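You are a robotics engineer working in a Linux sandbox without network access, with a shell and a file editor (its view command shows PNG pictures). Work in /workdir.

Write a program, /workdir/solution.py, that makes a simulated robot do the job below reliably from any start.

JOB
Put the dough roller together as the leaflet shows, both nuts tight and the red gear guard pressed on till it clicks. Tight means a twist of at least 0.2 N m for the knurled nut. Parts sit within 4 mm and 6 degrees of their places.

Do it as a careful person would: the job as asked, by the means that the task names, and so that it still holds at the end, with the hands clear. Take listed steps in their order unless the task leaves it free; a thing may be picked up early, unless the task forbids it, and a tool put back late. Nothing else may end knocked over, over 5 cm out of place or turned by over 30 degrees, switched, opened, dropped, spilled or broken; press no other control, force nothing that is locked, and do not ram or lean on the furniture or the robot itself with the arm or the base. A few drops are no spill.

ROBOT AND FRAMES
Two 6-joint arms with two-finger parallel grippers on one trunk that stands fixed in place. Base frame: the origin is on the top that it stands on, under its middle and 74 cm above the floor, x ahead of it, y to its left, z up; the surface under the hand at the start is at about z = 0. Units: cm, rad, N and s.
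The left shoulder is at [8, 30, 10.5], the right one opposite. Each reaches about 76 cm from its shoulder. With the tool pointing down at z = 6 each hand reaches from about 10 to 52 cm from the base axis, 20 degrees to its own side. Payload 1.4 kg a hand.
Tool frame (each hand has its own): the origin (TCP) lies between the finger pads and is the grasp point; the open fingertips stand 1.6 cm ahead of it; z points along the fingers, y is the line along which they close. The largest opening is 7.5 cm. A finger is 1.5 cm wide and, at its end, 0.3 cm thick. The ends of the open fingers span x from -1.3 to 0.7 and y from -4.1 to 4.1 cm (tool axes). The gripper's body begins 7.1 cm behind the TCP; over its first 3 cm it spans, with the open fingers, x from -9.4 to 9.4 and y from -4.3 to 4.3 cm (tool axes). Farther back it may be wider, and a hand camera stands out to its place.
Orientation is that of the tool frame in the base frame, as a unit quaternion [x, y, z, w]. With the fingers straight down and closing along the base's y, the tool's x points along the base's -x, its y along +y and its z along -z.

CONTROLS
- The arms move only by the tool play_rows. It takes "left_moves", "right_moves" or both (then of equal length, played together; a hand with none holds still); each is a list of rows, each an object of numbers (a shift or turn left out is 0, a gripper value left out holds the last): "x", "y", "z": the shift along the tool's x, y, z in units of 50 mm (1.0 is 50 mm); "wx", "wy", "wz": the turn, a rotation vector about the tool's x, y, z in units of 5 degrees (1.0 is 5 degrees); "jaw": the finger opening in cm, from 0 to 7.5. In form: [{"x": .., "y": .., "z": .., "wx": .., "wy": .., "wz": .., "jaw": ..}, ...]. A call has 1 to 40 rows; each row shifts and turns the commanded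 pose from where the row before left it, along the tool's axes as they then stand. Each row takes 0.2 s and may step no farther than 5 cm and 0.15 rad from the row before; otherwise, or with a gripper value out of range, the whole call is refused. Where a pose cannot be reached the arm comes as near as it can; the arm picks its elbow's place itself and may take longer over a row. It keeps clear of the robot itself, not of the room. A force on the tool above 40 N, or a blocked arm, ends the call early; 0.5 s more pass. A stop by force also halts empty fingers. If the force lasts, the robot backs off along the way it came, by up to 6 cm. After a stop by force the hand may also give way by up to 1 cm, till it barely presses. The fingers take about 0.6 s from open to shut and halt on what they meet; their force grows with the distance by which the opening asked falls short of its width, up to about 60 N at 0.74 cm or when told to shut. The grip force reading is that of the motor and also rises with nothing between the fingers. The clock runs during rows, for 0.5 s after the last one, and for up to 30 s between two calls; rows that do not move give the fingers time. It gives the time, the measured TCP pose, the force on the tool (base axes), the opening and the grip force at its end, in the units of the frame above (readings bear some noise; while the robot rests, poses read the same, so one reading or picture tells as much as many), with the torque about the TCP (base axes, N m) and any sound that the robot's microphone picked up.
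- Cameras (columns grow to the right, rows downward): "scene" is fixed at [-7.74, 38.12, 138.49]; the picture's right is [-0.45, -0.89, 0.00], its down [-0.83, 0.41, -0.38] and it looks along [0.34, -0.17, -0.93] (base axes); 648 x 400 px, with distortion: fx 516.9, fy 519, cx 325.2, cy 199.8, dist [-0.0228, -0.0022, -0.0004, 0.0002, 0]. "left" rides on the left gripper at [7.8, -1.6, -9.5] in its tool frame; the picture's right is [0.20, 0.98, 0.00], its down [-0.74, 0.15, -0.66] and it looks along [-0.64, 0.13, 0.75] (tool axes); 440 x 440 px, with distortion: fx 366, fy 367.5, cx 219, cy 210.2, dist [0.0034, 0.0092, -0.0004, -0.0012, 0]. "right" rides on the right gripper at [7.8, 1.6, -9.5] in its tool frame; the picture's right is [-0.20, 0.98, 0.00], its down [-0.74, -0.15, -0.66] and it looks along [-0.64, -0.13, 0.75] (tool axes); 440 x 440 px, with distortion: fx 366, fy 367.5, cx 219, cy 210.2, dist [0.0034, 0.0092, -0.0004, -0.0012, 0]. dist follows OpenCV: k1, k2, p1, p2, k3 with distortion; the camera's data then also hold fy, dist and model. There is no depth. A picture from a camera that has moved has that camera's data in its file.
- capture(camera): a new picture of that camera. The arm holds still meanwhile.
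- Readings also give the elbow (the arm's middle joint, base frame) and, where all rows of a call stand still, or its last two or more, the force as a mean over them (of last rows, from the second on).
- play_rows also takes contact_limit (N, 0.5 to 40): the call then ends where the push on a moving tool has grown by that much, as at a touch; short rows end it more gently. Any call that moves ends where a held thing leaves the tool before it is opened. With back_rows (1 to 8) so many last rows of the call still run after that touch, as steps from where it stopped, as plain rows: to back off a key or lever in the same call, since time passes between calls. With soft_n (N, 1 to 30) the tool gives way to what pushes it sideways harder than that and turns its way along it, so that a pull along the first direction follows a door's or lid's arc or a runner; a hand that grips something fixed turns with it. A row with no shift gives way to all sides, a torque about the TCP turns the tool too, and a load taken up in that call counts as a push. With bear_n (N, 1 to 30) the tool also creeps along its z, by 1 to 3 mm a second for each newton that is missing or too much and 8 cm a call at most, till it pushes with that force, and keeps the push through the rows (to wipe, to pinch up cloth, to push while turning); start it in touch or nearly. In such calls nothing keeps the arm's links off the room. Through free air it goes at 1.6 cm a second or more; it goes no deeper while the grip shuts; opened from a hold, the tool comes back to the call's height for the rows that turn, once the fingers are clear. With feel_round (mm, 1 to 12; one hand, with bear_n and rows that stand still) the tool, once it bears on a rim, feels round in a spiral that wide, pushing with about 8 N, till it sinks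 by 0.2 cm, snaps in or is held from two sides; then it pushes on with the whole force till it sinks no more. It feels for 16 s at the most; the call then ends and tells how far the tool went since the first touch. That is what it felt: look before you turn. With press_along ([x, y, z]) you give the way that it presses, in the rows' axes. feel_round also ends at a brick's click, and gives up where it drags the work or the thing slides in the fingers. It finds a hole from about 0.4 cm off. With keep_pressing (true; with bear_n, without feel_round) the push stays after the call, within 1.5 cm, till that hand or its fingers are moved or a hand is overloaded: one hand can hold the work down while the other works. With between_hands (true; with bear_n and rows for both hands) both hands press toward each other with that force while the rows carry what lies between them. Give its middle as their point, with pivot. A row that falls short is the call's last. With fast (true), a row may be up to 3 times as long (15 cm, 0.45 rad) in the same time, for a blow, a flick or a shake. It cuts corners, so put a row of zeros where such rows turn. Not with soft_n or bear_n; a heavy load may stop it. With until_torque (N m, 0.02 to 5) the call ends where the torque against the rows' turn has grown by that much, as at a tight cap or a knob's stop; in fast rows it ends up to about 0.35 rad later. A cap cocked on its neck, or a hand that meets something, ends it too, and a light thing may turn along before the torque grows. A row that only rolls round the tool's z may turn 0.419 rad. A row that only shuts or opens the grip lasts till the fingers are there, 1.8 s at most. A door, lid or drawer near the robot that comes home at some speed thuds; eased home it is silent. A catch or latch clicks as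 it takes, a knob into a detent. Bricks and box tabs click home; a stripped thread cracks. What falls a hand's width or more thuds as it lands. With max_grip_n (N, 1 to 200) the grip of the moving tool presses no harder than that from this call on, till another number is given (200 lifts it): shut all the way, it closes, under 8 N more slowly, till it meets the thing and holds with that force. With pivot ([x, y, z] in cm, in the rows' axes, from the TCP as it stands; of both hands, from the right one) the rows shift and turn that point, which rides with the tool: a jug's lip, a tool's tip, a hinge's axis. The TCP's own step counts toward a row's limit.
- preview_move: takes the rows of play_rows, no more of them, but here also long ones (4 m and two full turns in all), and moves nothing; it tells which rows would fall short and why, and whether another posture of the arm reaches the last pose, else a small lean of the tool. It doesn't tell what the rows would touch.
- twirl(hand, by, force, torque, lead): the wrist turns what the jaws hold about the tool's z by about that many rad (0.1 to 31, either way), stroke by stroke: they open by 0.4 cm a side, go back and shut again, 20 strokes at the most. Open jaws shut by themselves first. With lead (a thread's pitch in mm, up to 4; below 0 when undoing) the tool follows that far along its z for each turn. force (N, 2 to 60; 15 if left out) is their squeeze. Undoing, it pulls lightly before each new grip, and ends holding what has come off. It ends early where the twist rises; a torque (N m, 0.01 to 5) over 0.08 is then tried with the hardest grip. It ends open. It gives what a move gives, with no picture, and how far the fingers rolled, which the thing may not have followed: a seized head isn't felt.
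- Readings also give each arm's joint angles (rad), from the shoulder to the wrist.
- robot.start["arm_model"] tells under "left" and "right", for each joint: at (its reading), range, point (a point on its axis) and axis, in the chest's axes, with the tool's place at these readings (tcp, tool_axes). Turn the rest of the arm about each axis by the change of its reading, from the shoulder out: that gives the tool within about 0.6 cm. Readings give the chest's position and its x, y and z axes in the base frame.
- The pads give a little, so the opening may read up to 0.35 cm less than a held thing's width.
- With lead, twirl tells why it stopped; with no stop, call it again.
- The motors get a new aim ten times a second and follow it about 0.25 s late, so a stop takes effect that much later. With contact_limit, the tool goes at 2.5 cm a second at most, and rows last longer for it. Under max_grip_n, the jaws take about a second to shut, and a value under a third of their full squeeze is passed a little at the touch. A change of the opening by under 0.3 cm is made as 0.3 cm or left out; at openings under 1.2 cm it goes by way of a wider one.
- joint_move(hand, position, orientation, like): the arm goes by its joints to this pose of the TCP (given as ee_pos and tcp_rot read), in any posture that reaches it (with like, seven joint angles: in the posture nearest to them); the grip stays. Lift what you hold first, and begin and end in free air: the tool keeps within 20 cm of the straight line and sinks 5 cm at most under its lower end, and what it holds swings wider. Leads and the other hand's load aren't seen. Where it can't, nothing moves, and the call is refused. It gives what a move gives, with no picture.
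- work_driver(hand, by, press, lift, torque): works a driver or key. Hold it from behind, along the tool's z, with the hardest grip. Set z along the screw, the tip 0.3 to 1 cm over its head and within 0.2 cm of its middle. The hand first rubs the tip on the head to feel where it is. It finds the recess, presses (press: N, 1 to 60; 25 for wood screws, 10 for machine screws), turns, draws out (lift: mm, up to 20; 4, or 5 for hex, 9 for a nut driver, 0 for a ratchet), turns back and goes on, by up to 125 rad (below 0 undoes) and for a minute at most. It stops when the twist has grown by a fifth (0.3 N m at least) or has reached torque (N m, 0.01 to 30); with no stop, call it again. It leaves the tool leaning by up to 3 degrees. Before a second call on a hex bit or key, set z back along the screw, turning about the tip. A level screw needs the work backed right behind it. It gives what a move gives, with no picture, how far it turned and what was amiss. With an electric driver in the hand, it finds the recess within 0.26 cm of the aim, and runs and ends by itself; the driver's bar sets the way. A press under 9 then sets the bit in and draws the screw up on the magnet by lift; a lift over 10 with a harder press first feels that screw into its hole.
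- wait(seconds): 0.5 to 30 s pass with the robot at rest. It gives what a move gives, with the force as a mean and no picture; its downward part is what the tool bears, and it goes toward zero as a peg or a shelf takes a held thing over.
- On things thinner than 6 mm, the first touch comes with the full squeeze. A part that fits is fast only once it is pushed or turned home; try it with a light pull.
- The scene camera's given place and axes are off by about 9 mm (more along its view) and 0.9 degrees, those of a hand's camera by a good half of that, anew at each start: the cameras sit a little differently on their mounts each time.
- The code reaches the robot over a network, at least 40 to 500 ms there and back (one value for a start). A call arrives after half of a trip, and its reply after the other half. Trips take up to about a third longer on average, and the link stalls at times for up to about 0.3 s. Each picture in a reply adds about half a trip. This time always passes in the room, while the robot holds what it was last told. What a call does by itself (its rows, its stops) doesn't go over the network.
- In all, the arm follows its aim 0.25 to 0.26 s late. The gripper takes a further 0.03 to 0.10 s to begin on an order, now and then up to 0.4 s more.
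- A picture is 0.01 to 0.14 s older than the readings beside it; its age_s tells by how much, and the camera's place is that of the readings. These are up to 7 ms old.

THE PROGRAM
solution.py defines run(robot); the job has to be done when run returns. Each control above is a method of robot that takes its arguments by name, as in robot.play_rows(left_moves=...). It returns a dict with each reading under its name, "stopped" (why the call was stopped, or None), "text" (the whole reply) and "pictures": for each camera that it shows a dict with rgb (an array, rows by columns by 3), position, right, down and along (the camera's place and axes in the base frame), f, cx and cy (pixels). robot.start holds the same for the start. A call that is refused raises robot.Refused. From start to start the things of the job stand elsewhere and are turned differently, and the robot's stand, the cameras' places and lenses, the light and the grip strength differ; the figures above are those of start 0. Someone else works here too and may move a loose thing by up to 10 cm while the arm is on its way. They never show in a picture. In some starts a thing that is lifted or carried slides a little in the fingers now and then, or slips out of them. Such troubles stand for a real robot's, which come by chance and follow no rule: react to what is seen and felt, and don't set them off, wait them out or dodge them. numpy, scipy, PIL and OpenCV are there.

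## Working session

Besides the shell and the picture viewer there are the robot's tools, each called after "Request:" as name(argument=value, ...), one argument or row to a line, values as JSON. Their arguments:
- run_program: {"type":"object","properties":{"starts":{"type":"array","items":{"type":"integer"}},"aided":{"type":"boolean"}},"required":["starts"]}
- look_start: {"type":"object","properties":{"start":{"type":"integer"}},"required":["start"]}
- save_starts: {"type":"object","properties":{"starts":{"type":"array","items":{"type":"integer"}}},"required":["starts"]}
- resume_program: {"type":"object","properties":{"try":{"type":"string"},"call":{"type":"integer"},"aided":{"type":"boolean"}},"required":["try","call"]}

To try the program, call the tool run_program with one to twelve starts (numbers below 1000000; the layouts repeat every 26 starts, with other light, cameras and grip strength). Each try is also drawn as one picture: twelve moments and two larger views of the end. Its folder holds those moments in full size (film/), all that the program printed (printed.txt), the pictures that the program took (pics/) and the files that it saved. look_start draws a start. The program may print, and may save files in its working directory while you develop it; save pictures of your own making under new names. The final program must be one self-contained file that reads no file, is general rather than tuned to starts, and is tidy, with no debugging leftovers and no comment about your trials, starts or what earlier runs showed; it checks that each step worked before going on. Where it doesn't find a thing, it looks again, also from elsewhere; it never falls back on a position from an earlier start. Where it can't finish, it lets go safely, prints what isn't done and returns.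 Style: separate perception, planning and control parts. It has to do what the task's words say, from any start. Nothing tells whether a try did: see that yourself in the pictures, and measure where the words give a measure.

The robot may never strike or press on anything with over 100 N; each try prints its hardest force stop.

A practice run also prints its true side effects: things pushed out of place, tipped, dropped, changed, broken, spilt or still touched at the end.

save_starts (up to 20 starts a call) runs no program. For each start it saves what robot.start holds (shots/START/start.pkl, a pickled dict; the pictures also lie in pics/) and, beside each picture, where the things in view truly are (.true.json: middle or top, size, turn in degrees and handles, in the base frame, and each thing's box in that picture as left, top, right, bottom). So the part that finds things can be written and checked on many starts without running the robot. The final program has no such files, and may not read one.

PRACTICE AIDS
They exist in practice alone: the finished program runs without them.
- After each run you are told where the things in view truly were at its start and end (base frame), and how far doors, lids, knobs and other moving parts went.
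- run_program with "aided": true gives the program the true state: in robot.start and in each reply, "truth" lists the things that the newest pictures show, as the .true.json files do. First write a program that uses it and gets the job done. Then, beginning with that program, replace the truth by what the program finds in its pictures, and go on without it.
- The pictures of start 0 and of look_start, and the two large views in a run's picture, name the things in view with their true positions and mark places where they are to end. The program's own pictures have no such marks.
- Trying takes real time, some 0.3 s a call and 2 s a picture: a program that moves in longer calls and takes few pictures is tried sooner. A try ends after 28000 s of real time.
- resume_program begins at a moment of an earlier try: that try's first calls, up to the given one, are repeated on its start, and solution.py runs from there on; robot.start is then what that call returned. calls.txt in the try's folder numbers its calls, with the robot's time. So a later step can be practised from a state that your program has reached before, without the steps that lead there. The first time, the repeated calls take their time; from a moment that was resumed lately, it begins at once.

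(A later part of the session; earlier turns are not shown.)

```bash
cd /workdir && cat src/l_handler.py src/m_job.py
```

```text
# ======================================================================================
# Control: handling the parts
# ======================================================================================

SEATED = 0.42
NUT_SQUEEZE, NUT_TWIST = 40, 0.33
CLIP_FORCE = 34


class Handler:
    """Picks parts up, puts them down, fits them to the frame and makes them fast."""

    def __init__(self, world, arms, sight):
        self.world, self.arms, self.sight = world, arms, sight

    def pick(self, hop):
        world, arms, side, grip, thing = self.world, self.arms, hop.side, hop.grip, hop.thing
        thing.pose = hop.start
        opening = widest_opening(world, side, thing, thing.pose @ grip.pose, grip.width)
        arms.travel_to(side, backed_off(thing.pose @ grip.pose), opening)
        if not self.sight.thing_in(self.sight.look(side), thing, 12):
            thing.exact = False
            raise Lost('the %s is not under the hand' % thing.kind.name)
        T, lift = thing.pose @ grip.pose, lift_to_clear(world, thing)
        arms.glide(side, backed_off(T, APPROACH - 0.3))
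        arms.feel_to(side, T, 12)
        if distance(world.tool(side), T)[0] > 0.6:
            thing.exact = False
            raise Setback('the fingers do not get round the %s' % thing.kind.name)
        if not arms.shut_on(side, grip.width):
            thing.exact = False
            arms.set_jaw(side, opening)
            raise Setback('the fingers missed the %s' % thing.kind.name)
        self.sight.overview.forget(thing)
        play = step_to(np.eye(4), inv(world.tool(side)) @ T) * [1, 0, 1, 0, 1, 0]
        world.holds[side] = Hold(thing, nudged(np.eye(4), play) @ inv(grip.pose), grip.width)
        if not arms.feel_to(side, arms.within_reach(side, shifted(world.tool(side), UP * lift)), 20):
            raise Setback('the %s does not come up' % thing.kind.name)
        if not self.sight.held_in(self.sight.look(side)):
            raise Setback('the %s does not sit well between the fingers' % thing.kind.name)

    def let_go(self, side, retreat=APPROACH):
        self.arms.unload(side)
        hold, self.world.holds[side] = self.world.holds[side], None
        self.arms.set_jaw(side, opened(hold.width, TIGHT_GAP))
        self.arms.rise(side, retreat)

    def put_down(self, side, place):
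        hold = self.world.holds[side]
        self.arms.travel_to(side, shifted(place @ inv(hold.pose), UP * APPROACH))
        self.sight.held_in(self.sight.look(side))
        self.arms.glide(side, shifted(place @ inv(hold.pose), UP * 0.8))
        self.lower(side, 2.1)

    def lower(self, side, depth):
        """Lowers the held part until it bears on something, and lets go of it."""
        thing = self.world.holds[side].thing
        self.arms.feel_to(side, self.arms.within_reach(side, shifted(self.world.tool(side), -UP * depth)), 6, 0.25)
        self.let_go(side)
        thing.exact = False

    def misplacement(self, side, place):
        """Looks at the held part and the frame. Returns how the part is off a place in the frame's axes, as a shift
        and an angle, and the tool's pose that puts it there."""
        picture, hold = self.sight.look(side), self.world.holds[side]
        self.sight.held_in(picture)
        frame = self.sight.frame_in(picture)
        now = inv(frame) @ hold.thing.pose
        return (now - place)[:3, 3], distance(now, place)[1], frame @ place @ inv(hold.pose)

    def line_up(self, side, place):
        """Brings the held part to a place in the frame's axes. Returns the tool's pose for that."""
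        for _ in range(4):
            shift, angle, T = self.misplacement(side, place)
            if np.linalg.norm(shift[:2]) < 0.3 and abs(shift[2]) < 0.5 and angle < 1.2 * DEG:
                break
            self.arms.glide(side, T)
        return T

    def sink(self, side, place, height):
        """Lowers the held part from a height above a place into it. Friction leaves the hand off its aim by the same
        amount whenever it comes the same way, so the miss of one try is made good in the next."""
        hold = self.world.holds[side]
        aim = self.line_up(side, shifted(place, UP * height))
        for attempt in range(12):
            self.arms.tap(side, aim, min(1.3, height + 0.5), 0.6 * (attempt % 3 == 2))
            (*_, left), _, T = self.misplacement(side, place)
            if SEATED < left < height - 0.7:
                self.arms.feel_to(side, shifted(T, -UP * 0.5), 8, 0.4)
                (*_, left), _, T = self.misplacement(side, place)
            if left < SEATED:
                return
            if left < height - 0.7:
                height = left + 0.4
                aim = shifted(T, UP * height)
            elif attempt % 3 != 2:
                here, there = hold.thing.pose, T @ hold.pose
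                aim = flat_pose(*there[:2, 3], yaw_of(there @ inv(here))) @ shifted(aim, here[:3, 3] * [-1, -1, 0])
        raise Setback('the %s does not go in' % hold.thing.kind.name)

    def fit(self, hop):
        """Brings the held part along its way to its seat, and lets go of it there."""
        world, side, step, hold = self.world, hop.side, hop.step, self.world.holds[hop.side]
        seat = step.kind.twin_nearest(step.seat, inv(world.frame.pose) @ hop.goal)
        entries = [world.frame.pose @ shifted(seat, step.way[0] + UP * extra) @ inv(hold.pose) for extra in (1.2, 0.7, 0.2)]
        self.arms.travel_to(side, next((T for T in entries if self.arms.reaches(side, T)), entries[-1]))
        try:
            for shift in step.way[:-1]:
                self.line_up(side, shifted(seat, shift))
            self.sink(side, shifted(seat, UP * step.catch), step.way[-1][2] - step.catch)
            if step.kind is NUT:
                self.start_thread(side, step)
            elif step.catch:
                self.clip_on(side)
        except Setback:
            for shift in step.way[::-1] if world.holds[side] else ():
                self.arms.feel_to(side, self.arms.within_reach(side, world.frame.pose @ shifted(seat, shift) @ inv(hold.pose)), 20)
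            raise
        world.seated[step] = hop.thing
        if step.kind is NUT:
            world.slack[step] = step.catch
        self.let_go(side, 2.2 if step.kind is NUT else APPROACH)

    def clip_on(self, side):
        """Presses the held part down, harder and harder, until it clicks."""
        self.arms.sounds = ''
        for _ in range(14):
            stopped = self.arms.press(side, 0.4)
            if 'snap' in self.arms.sounds or 'click' in self.arms.sounds:
                return
            if stopped or self.arms.forces[side][2] > CLIP_FORCE:
                break
        raise Setback('the %s does not click' % self.world.holds[side].thing.kind.name)

    def start_thread(self, side, step):
        """Gives the held nut, which sits on its stud's smooth tip, its first turn."""
        world = self.world
        tools, fine = circling(world, side, world.holds[side].thing, shifted(world.tool(side), -UP * 0.4), world.seat(step)[:3, 3])
        self.arms.through(side, tools[:np.r_[True, fine[1:], False].argmin()], pressing=True)

    def tighten(self, side, step, stroke):
        """Turns a nut down, stroke by stroke, until it has reached its seat and its twist stops a stroke at once."""
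        world, arms, nut, opening = self.world, self.arms, self.world.seated[step], opened(NUT_WIDTH, TIGHT_GAP + 0.2)
        arms.travel_to(side, backed_off(pose(nut.pose[:3, 3]) @ stroke[0], 2.2), opening)
        for _ in range(10 * 60 // len(stroke)):
            arms.glide(side, pose(nut.pose[:3, 3]) @ stroke[0])
            off = self.sight.off_seat(side, step, nut)
            if off is not None:
                world.slack[step] = np.clip(off[2, 3], 0, step.catch + 0.2)
            world.refresh()
            tools = pose(nut.pose[:3, 3]) @ stroke
            if not arms.shut_on(side, NUT_WIDTH, NUT_SQUEEZE):
                arms.set_jaw(side, opening, max_grip_n=200)
                world.lose(world.unseat(step))
                raise Lost('the nut is not on its stud')
            stopped = arms.through(side, tools[1:], until_torque=NUT_TWIST)
            reached = np.argmin([distance(T, world.tool(side))[1] for T in tools])
            arms.set_jaw(side, opening, max_grip_n=200)
            if stopped and reached < 5 and world.slack[step] < 0.3:
                del world.slack[step]
                return arms.rise(side, APPROACH)
            arms.through(side, tools[reached::-1])
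        raise Setback('the nut does not get tight')


# ======================================================================================
# The job
# ======================================================================================

class Job:
    """Works through the leaflet. After a setback it frees the hands, takes stock and goes on from what it then knows."""

    MOST_TRIES, MOST_SETBACKS = 80, 24

    def __init__(self, robot):
        self.world = World()
        self.arms = Arms(robot, self.world)
        self.sight = Sight(robot, self.world, self.arms)
        self.scout = Scout(self.world, self.arms, self.sight)
        self.handler = Handler(self.world, self.arms, self.sight)
        self.failed, self.setbacks = [], 0

    def steps_due(self):
        """What is left of the first stage that is not done."""
        return next(filter(None, ([step for step in stage if not self.world.is_done(step)] for stage in STAGES)), [])

    def dislike(self, kind, side, grip):
        """A change of arms costs a little; a grip like one that has failed costs more."""
        alike = [distance(twin @ hop.grip.pose, grip.pose) for hop in self.failed if hop.thing.kind is kind and hop.side == side
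                 for twin in kind.twins[:1]]
        return 0.8 * (side != self.scout.working) + sum(2.0 * np.exp(-shift - turn / (20 * DEG)) for shift, turn in alike)

    def plan(self, things, aside=False):
        return best_hop([GripPlanner(self.world, thing, step, functools.partial(self.dislike, thing.kind), aside)
                         for thing in things for step in self.world.open_steps(thing.kind)])

    def next_hop(self, kind):
        """The next carry toward putting a part of this kind on the frame, with that part or one in the way."""
        world, scout = self.world, self.scout
        thing = about_to_be_shut_in(world)
        if not thing:
            scout.find(kind)
        things, aside = [thing] if thing else world.loose(kind), False
        for _ in range(3):
            if not things:
                return None
            hop = self.plan(things, aside)
            thing = hop.thing if hop else min(things, key=lambda thing: thing.exact)
            scout.inspect(thing, hop)
            hop = self.plan([thing], aside)
            in_the_way = lying_on(world, thing) or (None if hop else crowding(world, thing))
            if not in_the_way:
                if hop and (hop.cost < GripPlanner.DEAD_END or aside or thing.kind is not kind):
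                    return hop
                break
            things, aside = [in_the_way], in_the_way.kind is not kind
        raise Setback('no way to bring the %s to its place' % thing.kind.name)

    def carry(self, hop):
        self.scout.take_over(hop.side)
        try:
            self.handler.pick(hop)
            if hop.final:
                self.handler.fit(hop)
                self.scout.confirm(hop.side, hop.step)
            else:
                self.handler.put_down(hop.side, hop.goal)
        except Setback as setback:
            if not isinstance(setback, Lost):
                self.failed.append(hop)
            raise

    def tighten(self, step):
        strokes = {side: longest_stroke(self.world, side, self.world.seated[step]) for side in SIDES}
        side = max(SIDES, key=lambda side: len(strokes[side]) * (1.5 if side == self.scout.working else 1))
        if len(strokes[side]) < 8:
            raise Setback('no room to turn the nut')
        self.scout.take_over(side)
        self.handler.tighten(side, step, strokes[side])

    def advance(self):
        """Tightens one nut or carries one part."""
        steps = self.steps_due()
        self.scout.find(FRAME)
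        for step in steps:
            if step in self.world.slack:
                return self.tighten(step)
        self.scout.take_stock()
        if hop := self.next_hop(steps[0].kind):
            self.carry(hop)

    def free_hands(self):
        """Puts down what is held, on a free spot if there is a way to one, and draws the arms back."""
        for side, hold in self.world.holds.items():
            if hold:
                try:
                    hop = self.plan([hold.thing], aside=True)
                    if hop:
                        self.handler.put_down(side, hop.goal)
                finally:
                    if self.world.holds[side]:
                        self.handler.lower(side, hold.thing.lowest + 1)
            elif side == self.scout.working:
                self.arms.rise(side, APPROACH)
        self.scout.stand_back()

    def attempt(self, action):
        """Returns whether the action went through. If it did not, the hands are freed for what comes next."""
        for first, doing in zip((True, False, False), (action, self.free_hands, self.free_hands)):
            try:
                doing()
                return first
            except Setback as setback:
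                print('Setback:', setback)
                self.setbacks += first
        return False

    def run(self):
        any(self.attempt(self.scout.survey) for _ in range(3))
        for _ in range(self.MOST_TRIES):
            if self.steps_due() and self.setbacks < self.MOST_SETBACKS:
                self.attempt(self.advance)
        self.attempt(self.scout.stand_back)
        undone = [step.kind.name for stage in STAGES for step in stage if not self.world.is_done(step)]
        print('Not done: ' + ', '.join(undone) if undone else 'The dough roller is assembled.')


def run(robot):
    Job(robot).run()
```

```bash
cd /workdir && cat src/f_world.py src/g_sight.py
```

```text
# ======================================================================================
# What is known
# ======================================================================================

class Setback(Exception):
    """Something did not work out; the job takes stock and tries again in another way."""


class Lost(Setback):
    """A part is no longer where it was; the job takes stock and goes after it."""


@dataclass(eq=False)
class Hold:
    """A thing between the fingers, and its pose in the tool's axes."""
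    thing: Thing
    pose: np.ndarray
    width: float


class World:
    """What is known about the robot and the things around it. `seated` tells which thing each step has put on the frame,
    `slack` how far those that are not yet fast stand above their seats, `strayed` where a part of a kind was lost,
    and `spots` where the bare table is within reach."""

    def __init__(self):
        self.calibration = Calibration()
        self.things, self.seated, self.slack, self.strayed = [], {}, {}, {}
        self.postures, self.openings, self.holds = {}, {}, dict.fromkeys(SIDES)
        self.outline, self.spots = None, None

    @property
    def frame(self):
        return next((thing for thing in self.things if thing.kind is FRAME), None)

    def tool(self, side):
        return self.calibration.true_tool(side, self.postures[side])

    def seat(self, step):
        return shifted(self.frame.pose @ step.seat, UP * self.slack.get(step, 0))

    def is_done(self, step):
        return step in self.seated and step not in self.slack

    def open_steps(self, kind):
        return [step for stage in STAGES for step in stage if step.kind is kind and step not in self.seated]

    def due_before(self, kind):
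        """The parts that are yet to go on the frame before those of a kind do, as they will sit there."""
        earlier = itertools.takewhile(lambda stage: stage[0].kind is not kind, STAGES)
        return [Thing(step.kind, self.seat(step)) for stage in earlier for step in stage if step not in self.seated]

    def is_held(self, thing):
        return any(hold and hold.thing is thing for hold in self.holds.values())

    def loose(self, kind=None):
        """The things of a kind, or the parts of any kind, that are not yet on the frame."""
        return [thing for thing in self.things
                if (thing.kind is kind if kind else thing.kind.grips) and thing not in self.seated.values()]

    def missing(self):
        return [kind for group in BY_SIZE for kind in group for _ in range(kind.count - sum(t.kind is kind for t in self.things))]

    def add(self, kind, T):
        self.things.append(Thing(kind, T))
        if kind is FRAME:
            self.calibration.start_over(T)
            self.refresh()

    def unseat(self, step):
        self.slack.pop(step, None)
        return self.seated.pop(step)

    def lose(self, thing):
        self.things.remove(thing)
        self.strayed[thing.kind] = thing.middle

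    def drop(self, side):
        """Takes it that the held thing has fallen straight down, until a picture tells better."""
        thing, self.holds[side] = self.holds[side].thing, None
        thing.pose, thing.exact = shifted(thing.pose, -UP * thing.lowest), False
        self.strayed[thing.kind] = thing.middle

    def refresh(self):
        """Lets the frame follow the calibration, the seated parts the frame and the held ones their hands."""
        if self.frame:
            self.frame.pose = self.calibration.frame
            for step, thing in self.seated.items():
                thing.pose = self.seat(step)
        for side, hold in self.holds.items():
            if hold:
                hold.thing.pose = self.tool(side) @ hold.pose


# ======================================================================================
# Perception: keeping what is known up to date
# ======================================================================================

def size_rank(thing):
    return next(rank for rank, group in enumerate(BY_SIZE) if thing.kind in group)


class Overview:
    """The table as the fixed camera has shown it. Where an arm is in the way, an earlier picture fills in."""

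    def __init__(self, world, shot):
        self.world, self.picture, self.refuted = world, Picture(shot), []
        self.tint, self.known = np.zeros(self.picture.rgb.shape, np.float32), np.zeros(self.picture.veil.shape, bool)
        self.register()
        self.add(shot)

    def robot_solids(self):
        world = self.world
        arms = [arm_solids(side, world.postures[side] + world.calibration.errors[side][:6], world.openings[side]) for side in SIDES]
        return sum(arms + [hold.thing.bulk for hold in world.holds.values() if hold], MAST)

    def register(self):
        """Corrects the camera's given pose by where the robot's feet show."""
        picture, given = self.picture, inv(self.picture.pose)
        fitter = EdgeFitter(picture, FEET)
        picture.veil = picture.silhouette(self.robot_solids(), given)
        T = fitter.slide(given, 22)
        picture.veil = picture.silhouette(self.robot_solids(), T)
        trust = carried(firmness(0.6, 0.6, 0.9, 0.01, 0.01, 0.01), given)
        picture.pose = inv(fitter.refine(T, given, trust, (3, 2, 1.4, 1, 0.8)).pose)

    def add(self, shot):
        picture = Picture(shot)
        picture.pose = self.picture.pose
        picture.veil = picture.silhouette(self.robot_solids() + COLUMNS + FEET.solids, inv(picture.pose), 4)
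        fresh = picture.veil == 0
        self.tint[fresh], self.known[fresh] = tints_of(picture)[fresh], True
        self.world.outline = table_outline(picture, self.tint, self.known)
        grid = np.array([(x, y, 0) for x in range(-4, 72, 2) for y in range(-90, 91, 2)], float)
        out = np.min([np.linalg.norm(grid[:, :2] - shoulder(side)[:2], axis=1) for side in SIDES], 0)
        self.world.spots = grid[(out > 8) & (out < 62) & (depth_within(self.world.outline, grid) > 1)]

    def forget(self, thing):
        """Drops what the pictures showed of a thing, as it is about to be elsewhere."""
        self.known[self.picture.silhouette(thing.bulk, inv(self.picture.pose), 4) > 0] = False

    def shows(self, places):
        """Which places on the table have been seen, with nothing in front of them."""
        self.picture.veil = self.picture.silhouette([solid for thing in self.world.things if thing.kind is not LEAFLET
                                                     for solid in thing.bulk], inv(self.picture.pose), 2) | ~self.known
        return self.picture.shows(self.picture.project(places))

    def take_stock(self):
        """Strikes off the things that the pictures no longer bear out, and searches for the missing ones."""
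        world = self.world
        finder = Finder(self.picture, self.tint, self.known, world.outline)
        for thing in world.seated.values():
            finder.claim(thing)
        for thing in sorted(world.things, key=size_rank):
            if thing not in world.seated.values() and not world.is_held(thing):
                here, near = (finder.match(thing.kind, thing.pose, reach) for reach in (0.8, 3))
                least = max(Finder.GOOD, 0.75 * near.quality) if thing.kind is FRAME or not thing.exact else 0
                if here.seen > 0.5 and here.quality < least:
                    world.lose(thing)
                else:
                    finder.claim(thing)
        for find in finder.search(world.missing(), world.strayed, self.refuted):
            world.add(find.kind, find.pose)


class Sight:
    """Takes pictures and measures things in them."""

    FOUND = 0.4

    def __init__(self, robot, world, arms):
        self.robot, self.world, self.arms = robot, world, arms
        self.overview = Overview(world, robot.start['pictures']['scene'])
        self.given, self.mounts, self.finger_shots = {}, {}, {side: [] for side in SIDES}
        for side in SIDES:
            picture = Picture(robot.start['pictures'][side])
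            self.given[side] = inv(arms.read[side]) @ picture.pose
            self.learn_mount(side, picture)

    def overlook(self):
        self.overview.add(self.robot.capture(camera='scene')['pictures']['scene'])

    def learn_mount(self, side, picture):
        self.finger_shots[side].append(finger_fit(picture, self.given[side], self.world.openings[side]))
        self.mounts[side] = find_mount(self.given[side], self.finger_shots[side])

    def look(self, side):
        picture = Picture(self.robot.capture(camera=side)['pictures'][side])
        self.arms.note(side, picture.pose @ inv(self.given[side]))
        if not self.world.holds[side] and len(self.finger_shots[side]) < 8 and self.world.openings[side] > 3:
            self.learn_mount(side, picture)
        picture.side = side
        picture.pose = self.world.tool(side) @ self.mounts[side]
        picture.veil = picture.silhouette(fingers(round(self.world.openings[side], 1)).solids, inv(self.mounts[side]), 3)
        picture.veil[385:] = 1
        return picture

    def finder(self, picture):
        small, other = picture.halved(), other_side(picture.side)
        robot = COLUMNS + FEET.solids + MAST + arm_solids(other, self.world.postures[other], self.world.openings[other])
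        ahead = [solid for solid in robot if apply(inv(small.pose), solid.corners)[:, 2].min() > 1]
        small.veil |= small.silhouette(ahead, inv(small.pose), 2)
        return Finder(small, tints_of(small), small.veil == 0, self.world.outline)

    def fitter(self, picture, thing):
        """An edge fitter for a thing, which leaves out what other things hide of it."""
        eye, reach = picture.pose[:3, 3], thing.kind.shape.radius
        way, screens = thing.middle - eye, []
        for other in self.world.things:
            along = np.clip((other.middle - eye) @ way / (way @ way), 0, 1)
            if other is not thing and other.exact and np.linalg.norm(eye + along * way - other.middle) < reach + other.kind.shape.radius:
                screens.append((other.kind.shape, picture.local(other.pose)))
        return EdgeFitter(picture, thing.kind.shape, screens)

    def frame_in(self, picture):
        """Measures the frame and learns from it where the hand is. Returns the frame's pose as this picture has it,
        or as it was known if the picture does not show it well."""
        world, side = self.world, picture.side
        fitter, T = self.fitter(picture, world.frame), picture.local(world.frame.pose)
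        for loose in (False, True)[world.calibration.count(side) < 3:]:
            if loose:
                fit = fitter.refine(fitter.slide(T, 70), T, firmness(2, 2, 2, 0.1, 0.1, 0.1), (8, 6, 4, 3, 2, 1.4, 1, 0.8))
            else:
                fit = fitter.refine(T, T, firmness(0.4, 0.4, 0.4, 0.02, 0.02, 0.02))
            if fit.support > self.FOUND and fit.count > 150:
                world.calibration.add(side, world.postures[side], self.mounts[side] @ fit.pose, fit.information)
                world.frame.exact = True
                world.refresh()
                picture.pose = world.tool(side) @ self.mounts[side]
                return picture.pose @ fit.pose
        return world.frame.pose

    def held_in(self, picture):
        """Checks how the held part sits between the fingers, and follows it if it has slid. Returns whether it was found."""
        hold, mount = self.world.holds[picture.side], self.mounts[picture.side]
        fitter, T = self.fitter(picture, hold.thing), inv(mount) @ hold.pose
        trust = carried(firmness(0.4, 0.05, 0.3, 0.01, 0.1, 0.01), hold.pose)
        best = fitter.refine(T, T, firmness(*[1e-5] * 6), (0.8,))
        for start, blurs in ((T, (3, 2, 1.4, 1, 0.8)), (fitter.slide(T, 40), (6, 4, 3, 2, 1.4, 1, 0.8))):
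            fit = fitter.refine(start, T, trust, blurs)
            if fit.support > max(0.35, best.support + 0.03):
                best, hold.pose = fit, hold.thing.kind.twin_nearest(mount @ fit.pose, hold.pose)
        self.world.refresh()
        return best.support > 0.3

    def rest_fit(self, picture, thing, T, slant=0.02, reach=0):
        """The fit of a thing that lies about at the pose T, give or take a slant."""
        fitter, start = self.fitter(picture, thing), picture.local(T)
        trust = carried(firmness(1.5, 1.5, 0.4 + 4 * slant, slant, slant, 0.2), pose(R=T[:3, :3]))
        return fitter.refine(fitter.slide(start, reach) if reach else start, start, trust, (6, 4, 3, 2, 1.4, 1, 0.8))

    def thing_in(self, picture, thing, reach=0, support=FOUND):
        """Measures a thing near where it is thought to be. Returns whether it was found."""
        fit = self.rest_fit(picture, thing, thing.pose, reach=reach)
        if fit.support > support:
            thing.pose, thing.exact = thing.kind.twin_nearest(picture.pose @ fit.pose, thing.pose), True
        return fit.support > support

    def recognise(self, picture, finder, thing):
        """Finds out how a loose thing lies, by its paint and its edges. Returns whether it was found."""
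        kind, fit, best = thing.kind, Fit(thing.pose), 0
        finds = finder.finds_at(kind, finder.picture.project(thing.middle), 2.5, kind.ways if kind in self.world.strayed else kind.usual)
        for find in finds:
            if find.quality > 0.3 and find.score > 0.6 * finds[0].score:
                for yaw, slant in itertools.product(np.arange(0, kind.period(find.pose), np.pi), (0.02, 0.15)):
                    trial = self.rest_fit(picture, thing, turned(find.pose, apply(find.pose, kind.shape.middle), yaw), slant)
                    T = picture.pose @ trial.pose
                    merit = trial.support + 0.5 * finder.match(kind, T, 0.1).score / finds[0].score - 0.3 * slant + 0.03 * kind.is_upright(T)
                    if merit > best:
                        fit, best = trial, merit
        if fit.support > self.FOUND:
            thing.pose, thing.exact = picture.pose @ fit.pose, True
            finder.claim(thing)
        return fit.support > self.FOUND

    def recognise_around(self, side, target):
        """Measures a loose part and what lies close to it. Returns whether the part was found."""
        picture, near = self.look(side), Space([target.bulk])
        finder = self.finder(picture)
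        for thing in sorted(self.world.things, key=size_rank):
            if thing is not target and thing.kind is not LEAFLET and near.gaps(apply(thing.pose, part_skin(thing.kind, 1.5))) < Space.FAR:
                if thing.exact:
                    finder.claim(thing)
                elif finder.match(thing.kind, thing.pose, 0).seen > 0.6:
                    self.recognise(picture, finder, thing)
        return target.exact and self.thing_in(picture, target, 20) or self.recognise(picture, finder, target)

    def search_with(self, side):
        """Searches a hand's view for the missing things. Returns which of the table's spots it showed."""
        picture, world = self.look(side), self.world
        finder = self.finder(picture)
        for thing in world.things:
            finder.claim(thing)
        finder.picture.veil = np.uint8(finder.scores['known'] == 0)
        for find in finder.search([kind for kind in world.missing() if kind.grips or kind is FRAME], world.missing()):
            if find.seen > 0.4:
                world.add(find.kind, find.pose)
        near = np.linalg.norm(world.spots - picture.pose[:3, 3], axis=1) < 60
        return near & finder.picture.shows(finder.picture.project(world.spots), 15)

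    def off_seat(self, side, step, thing, support=FOUND):
        """Looks for a part at a step's seat. Returns its pose in the seat's axes, or None if it is not to be seen there."""
        picture = self.look(side)
        seat = self.frame_in(picture) @ step.seat
        thing.pose = shifted(seat, UP * self.world.slack.get(step, 0))
        return inv(seat) @ thing.pose if self.thing_in(picture, thing, support=support) else None
```

```bash
cd /workdir && cat src/j_arms.py src/k_scout.py
```

```text
# ======================================================================================
# Control: moving the arms
# ======================================================================================

OUT_OF_REACH = 'out of reach'


def row_for(step):
    return dict(zip(('x', 'y', 'z', 'wx', 'wy', 'wz'), map(float, np.r_[step[:3] / 5, step[3:] / (5 * DEG)])))


def rows_between(A, B):
    shift, turn = distance(A, B)
    poses = [blend(A, B, t) for t in np.linspace(0, 1, int(max(shift / 4.8, turn / 0.145)) + 2)]
    return [row_for(step_to(a, b)) for a, b in zip(poses, poses[1:])]


def paced(count):
    """Shares of a way of `count` full steps, with shorter steps at both ends."""
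    rows = int(np.ceil(count)) + 3
    steps = np.minimum(np.minimum(np.arange(1, rows + 1), np.arange(rows, 0, -1)), 3.0)
    return np.cumsum(steps) / steps.sum()


class Arms:
    """Moves the arms. Every move starts from the measured pose, so an error left by one is made good by the next."""

    def __init__(self, robot, world):
        self.robot, self.world, self.read, self.asked, self.forces, self.sounds = robot, world, {}, {}, {}, ''
        self.take(robot.start)

    def take(self, reply):
        self.sounds += str(reply.get('heard') or '')
        for side in SIDES:
            self.world.openings[side], self.forces[side] = reply[side + '_opening'], np.array(reply[side + '_contact_force'])
            self.world.postures[side] = np.delete(reply[side + '_joint angles'], 2)
            self.note(side, pose(reply[side + '_ee_pos'], Rotation.from_quat(reply[side + '_tcp_rot']).as_matrix()))

    def note(self, side, read):
        """Takes in the tool's pose as it reads, which tells the joint angles more finely than their own readings do."""
        self.read[side], posture = read, posture_for(side, read)
        if np.abs(posture - self.world.postures[side]).max() < 0.05:
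            self.world.postures[side] = posture
        self.world.refresh()

    def send(self, side, rows, **options):
        try:
            reply = self.robot.play_rows(**{side + '_moves': rows}, **options)
        except self.robot.Refused as refusal:
            raise Setback('a move was refused: %s' % refusal)
        self.take(reply)
        hold = self.world.holds[side]
        if hold and self.world.openings[side] < min(0.4 * hold.width, 0.5):
            self.world.drop(side)
            raise Lost('the %s slipped out of the fingers' % hold.thing.kind.name)
        return reply

    def play(self, side, poses, jaw=None, pressing=False, **options):
        """Takes the tool through poses, given as they are to read. Returns why it stopped early, if it did.
        After `pressing`, the next move starts from the last pose asked."""
        start = self.asked.pop(side, self.read[side])
        rows = [row for a, b in zip([start] + poses, poses) for row in rows_between(a, b)]
        if jaw is not None:
            rows[0]['jaw'] = float(jaw)
        for k in range(0, len(rows), 40):
            reply = self.send(side, rows[k:k + 40], **options)
            if reply['stopped']:
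                return reply['stopped']
            if any(OUT_OF_REACH in key for key in reply):
                return OUT_OF_REACH
        if pressing:
            self.asked[side] = poses[-1]
        return None

    def set_jaw(self, side, opening, **options):
        self.send(side, [{'jaw': float(opening)}, {}], **options)

    def shut_on(self, side, width, squeeze=200):
        """Shuts the fingers. Returns whether they have met something of this width."""
        self.set_jaw(side, 0, max_grip_n=squeeze)
        return max(width - 0.55, 0.4 * width) < self.world.openings[side] < width + 0.3

    def follow(self, side, postures, jaw=None):
        """Goes along straight lines in joint space."""
        poses = []
        for a, b in zip([self.world.postures[side], *postures], postures):
            tools = tool_at(side, np.linspace(a, b, 9))
            shift, turn = 8 * np.max([distance(*pair) for pair in zip(tools, tools[1:])], 0)
            poses += list(tool_at(side, a + paced(max(shift / 3.5, turn / 0.13))[:, None] * (b - a)))
        return self.play(side, poses, jaw)

    def is_at(self, side, posture):
        shift, turn = distance(self.read[side], tool_at(side, posture))
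        return shift < 1.5 and turn < 4 * DEG

    def travel(self, side, goal, jaw=None):
        """Goes to a posture by a free path."""
        if goal is None:
            raise Setback('the %s arm does not reach' % side)
        for _ in range(3):
            stopped = self.follow(side, find_path(self.world, side, goal, max(self.world.openings[side], jaw or 0)), jaw)
            if stopped and stopped != OUT_OF_REACH:
                raise Setback('the %s arm was stopped: %s' % (side, stopped))
            if self.is_at(side, goal):
                return
        raise Setback('the %s arm fell short' % side)

    def travel_to(self, side, T, jaw=None):
        self.travel(side, eased(self.world, side, T), jaw)

    def park(self, side, outward=65 * DEG):
        goal = parking(self.world, side, outward)
        if not self.is_at(side, goal):
            self.travel(side, goal)

    def reading_for(self, side, T):
        posture = self.world.calibration.posture(side, T)
        if leeway(posture) < -0.04:
            raise Setback('the %s arm does not reach' % side)
        return tool_at(side, posture)

    def glide(self, side, T, pace=1.5, jaw=None, **options):
        """Goes to a true pose in a straight line, by `pace` cm a row at most."""
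        start, goal = self.read[side], self.reading_for(side, T)
        shift, turn = distance(start, goal)
        count = int(max(shift / pace, turn / 0.07)) + 1
        return self.play(side, [blend(start, goal, (k + 1) / count) for k in range(count)], jaw, **options)

    def reaches(self, side, T):
        return leeway(self.world.calibration.posture(side, T)) > 0.04

    def within_reach(self, side, T):
        """The tool pose T, leant where the arm would not reach it otherwise; if nothing helps, the pose that the tool has."""
        goal = eased(self.world, side, T, leeway_wanted=0.015)
        return self.world.tool(side) if goal is None else self.world.calibration.true_tool(side, goal)

    def rise(self, side, height):
        """Draws the tool back upward."""
        T = self.world.tool(side)
        self.through(side, [self.within_reach(side, backed_off(T, h)) for h in np.linspace(0, height, int(height / 1.2) + 2)[1:]])

    def through(self, side, poses, **options):
        return self.play(side, [self.reading_for(side, T) for T in poses], **options)

    def feel_to(self, side, T, limit, pace=0.5):
        """Glides until something stops the tool. The joints' friction can feign a touch, so it tries again while it gets on."""
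        for attempt in range(5):
            before = self.world.tool(side)
            if not self.glide(side, T, pace, contact_limit=limit):
                return True
            if attempt and distance(before, self.world.tool(side))[0] < 0.2:
                break
        return False

    def tap(self, side, T, depth, stir=0.0):
        """Shakes the joints' friction off just above the pose T, then sinks below it by `depth`. With `stir` it goes on
        in a spiral that wide, so that a part that has landed beside its hole finds it."""
        fading, share = np.linspace(0.9, 0, 10), np.linspace(0, 1, 21 if stir else 1)[1:]
        shifts = [(0, 0, 0.3)] * 2 + [(0.55 * f * np.cos(14 * f), 0.55 * f * np.sin(14 * f), 0.3) for f in fading]
        shifts += [(0, 0, z) for z in np.linspace(0.3, -depth, 8)[1:]]
        shifts += [(stir * min(1, 2 * s, 6 - 6 * s) * np.cos(18 * s), stir * min(1, 2 * s, 6 - 6 * s) * np.sin(18 * s), -depth) for s in share]
        top = self.reading_for(side, T)
        return self.play(side, [shifted(top, shift) for shift in shifts], pressing=True)

    def press(self, side, depth):
        """Asks the tool to go lower than it was last asked to; against something firm, that makes it press harder."""
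        return self.play(side, [shifted(self.asked.get(side, self.read[side]), -UP * depth)], pressing=True)

    def unload(self, side):
        """Stops pressing, and stays where the tool is."""
        if side in self.asked:
            self.play(side, [self.read[side]])


# ======================================================================================
# Control: looking for things
# ======================================================================================

SURVEY_ANGLES = (65 * DEG, 20 * DEG, 105 * DEG)


def sits(kind, off):
    """Whether a part with this pose in its seat's axes is in its place."""
    corners = kind.shape.corners
    moved = apply(off, corners) - corners
    return np.linalg.norm(moved.mean(0)) < 0.45 and np.linalg.norm(moved, axis=1).max() < 0.75


class Scout:
    """Moves the arms so that the cameras show what is needed. One arm works at a time, while the other is parked."""

    def __init__(self, world, arms, sight):
        self.world, self.arms, self.sight, self.overview = world, arms, sight, sight.overview
        self.working, self.searched = None, collections.defaultdict(collections.Counter)

    def stand_back(self, outward=SURVEY_ANGLES[0]):
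        for side in sorted(SIDES, key=lambda side: side != self.working):
            self.arms.park(side, outward)

    def take_stock(self):
        self.sight.overlook()
        self.overview.take_stock()

    def survey(self):
        """Finds what is on the table, moving the arms out of the fixed camera's way."""
        self.overview.take_stock()
        for side in SIDES:
            self.arms.rise(side, max(0, 20 - self.world.tool(side)[2, 3]))
        for angle in SURVEY_ANGLES:
            self.stand_back(angle)
            self.world.things.clear()
            self.take_stock()
            if not any(kind.grips or kind is FRAME for kind in self.world.missing()):
                break

    def view(self, target, sides, used=()):
        """Brings the camera of one of these arms to where it shows a point, away from the postures used before.
        Returns that arm's side, or None."""
        for ranges, side in itertools.product(((20, 30), (30, 50), (45, 75)), sides):
            posture = viewpoint(self.world, side, self.sight.mounts[side], target, ranges, used)
            if posture is not None:
                self.arms.park(other_side(side))
                self.working = side
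                self.arms.travel(side, posture)
                return side
        return None

    def views(self, target, sides, count):
        """Goes to one view of a point after the other, and yields the side of the arm that has it."""
        used = []
        while len(used) < count and (side := self.view(target, sides, used)):
            used.append(self.world.postures[side])
            yield side

    def nearer_first(self, point):
        return sorted(SIDES, key=lambda side: np.linalg.norm(point - shoulder(side)))

    def take_over(self, side):
        """Lets an arm work. The first time, it looks at the frame from a few places to learn how its readings are off."""
        self.arms.park(other_side(side))
        self.working, calibration = side, self.world.calibration
        for _ in () if calibration.count(side) else self.views(self.world.frame.middle, [side], 7):
            self.sight.frame_in(self.sight.look(side))
            if calibration.count(side) >= 3:
                break

    def inspect(self, thing, hop):
        """Measures a loose part closely: from above the grip that is planned, or else from wherever it shows."""
        side = hop.side if hop else self.nearer_first(thing.middle)[0]
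        self.take_over(side)
        above = eased(self.world, side, backed_off(hop.start @ hop.grip.pose, 7)) if hop else None
        if above is not None and Surroundings(self.world, side).gaps(above[None], FULL_OPENING)[0] > 0.8:
            self.arms.travel(side, above, max(4.0, opened(hop.grip.width, EASY_GAP)))
            if self.sight.recognise_around(side, thing):
                return
        if not any(self.sight.recognise_around(side, thing) for _ in self.views(thing.middle, [side], 1)):
            self.overview.refuted.append(thing)
            self.overview.forget(thing)
            self.world.lose(thing)
            raise Lost('the %s is not where it was' % thing.kind.name)

    def confirm(self, side, step):
        """Checks that the part that has just been let go sits in its place."""
        thing, seen = self.world.seated[step], None
        for _ in itertools.chain([side], self.views(thing.middle, [side], 2)):
            off = self.sight.off_seat(side, step, thing)
            if off is not None:
                if sits(thing.kind, off):
                    return
                seen = off
        self.world.unseat(step)
        if seen is None:
            self.world.lose(thing)
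            raise Lost('the %s is not to be seen on the frame' % thing.kind.name)
        thing.pose = self.world.seat(step) @ seen
        raise Setback('the %s does not sit in its place' % thing.kind.name)

    def find(self, kind):
        """Sees to it that a loose thing of this kind is known: by the fixed camera if it can, or else by the hands' cameras."""
        for angle in SURVEY_ANGLES:
            if not self.world.loose(kind):
                self.stand_back(angle)
                self.take_stock()
        if not self.world.loose(kind) and not self.hunt(kind):
            self.overview.refuted.clear()
            raise Setback('no %s is to be found' % kind.name)

    def found_seated(self, step):
        """Looks whether a part that has gone astray has ended up in its place after all."""
        world, thing = self.world, Thing(step.kind, self.world.seat(step))
        for side in self.views(thing.middle, self.nearer_first(thing.middle), 2):
            off = self.sight.off_seat(side, step, thing, 0.5)
            if off is not None:
                thing.pose = world.seat(step) @ off
                world.things.append(thing)
                if sits(thing.kind, off) and not step.catch:
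                    world.seated[step] = thing
                return True
        return False

    def hunt(self, kind):
        """Looks over the table with the hands' cameras: first where the fixed one cannot see, and where the part was lost."""
        world, spots = self.world, self.world.spots
        doubt = np.where(self.overview.shows(spots), 0.1, 1.0)
        if kind in world.strayed:
            near_frame = world.frame and np.linalg.norm((world.strayed[kind] - world.frame.middle)[:2]) < 14
            if near_frame and any(self.found_seated(step) for step in world.open_steps(kind)):
                return True
            doubt *= 1 + 20 * np.exp(-np.linalg.norm((spots - world.strayed[kind])[:, :2], axis=1) / 8)
        close, searched = cKDTree(spots).query_ball_point(spots, 7), self.searched[kind]
        for _ in range(8):
            left = doubt * 0.2 ** np.array([searched[tuple(spot)] for spot in spots])
            target = np.argmax([left[some].sum() for some in close])
            searched.update(map(tuple, spots[close[target]]))
            if side := self.view(spots[target], self.nearer_first(spots[target])):
                searched.update(map(tuple, spots[self.sight.search_with(side)]))
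                if world.loose(kind):
                    searched.clear()
                    return True
        return False
```

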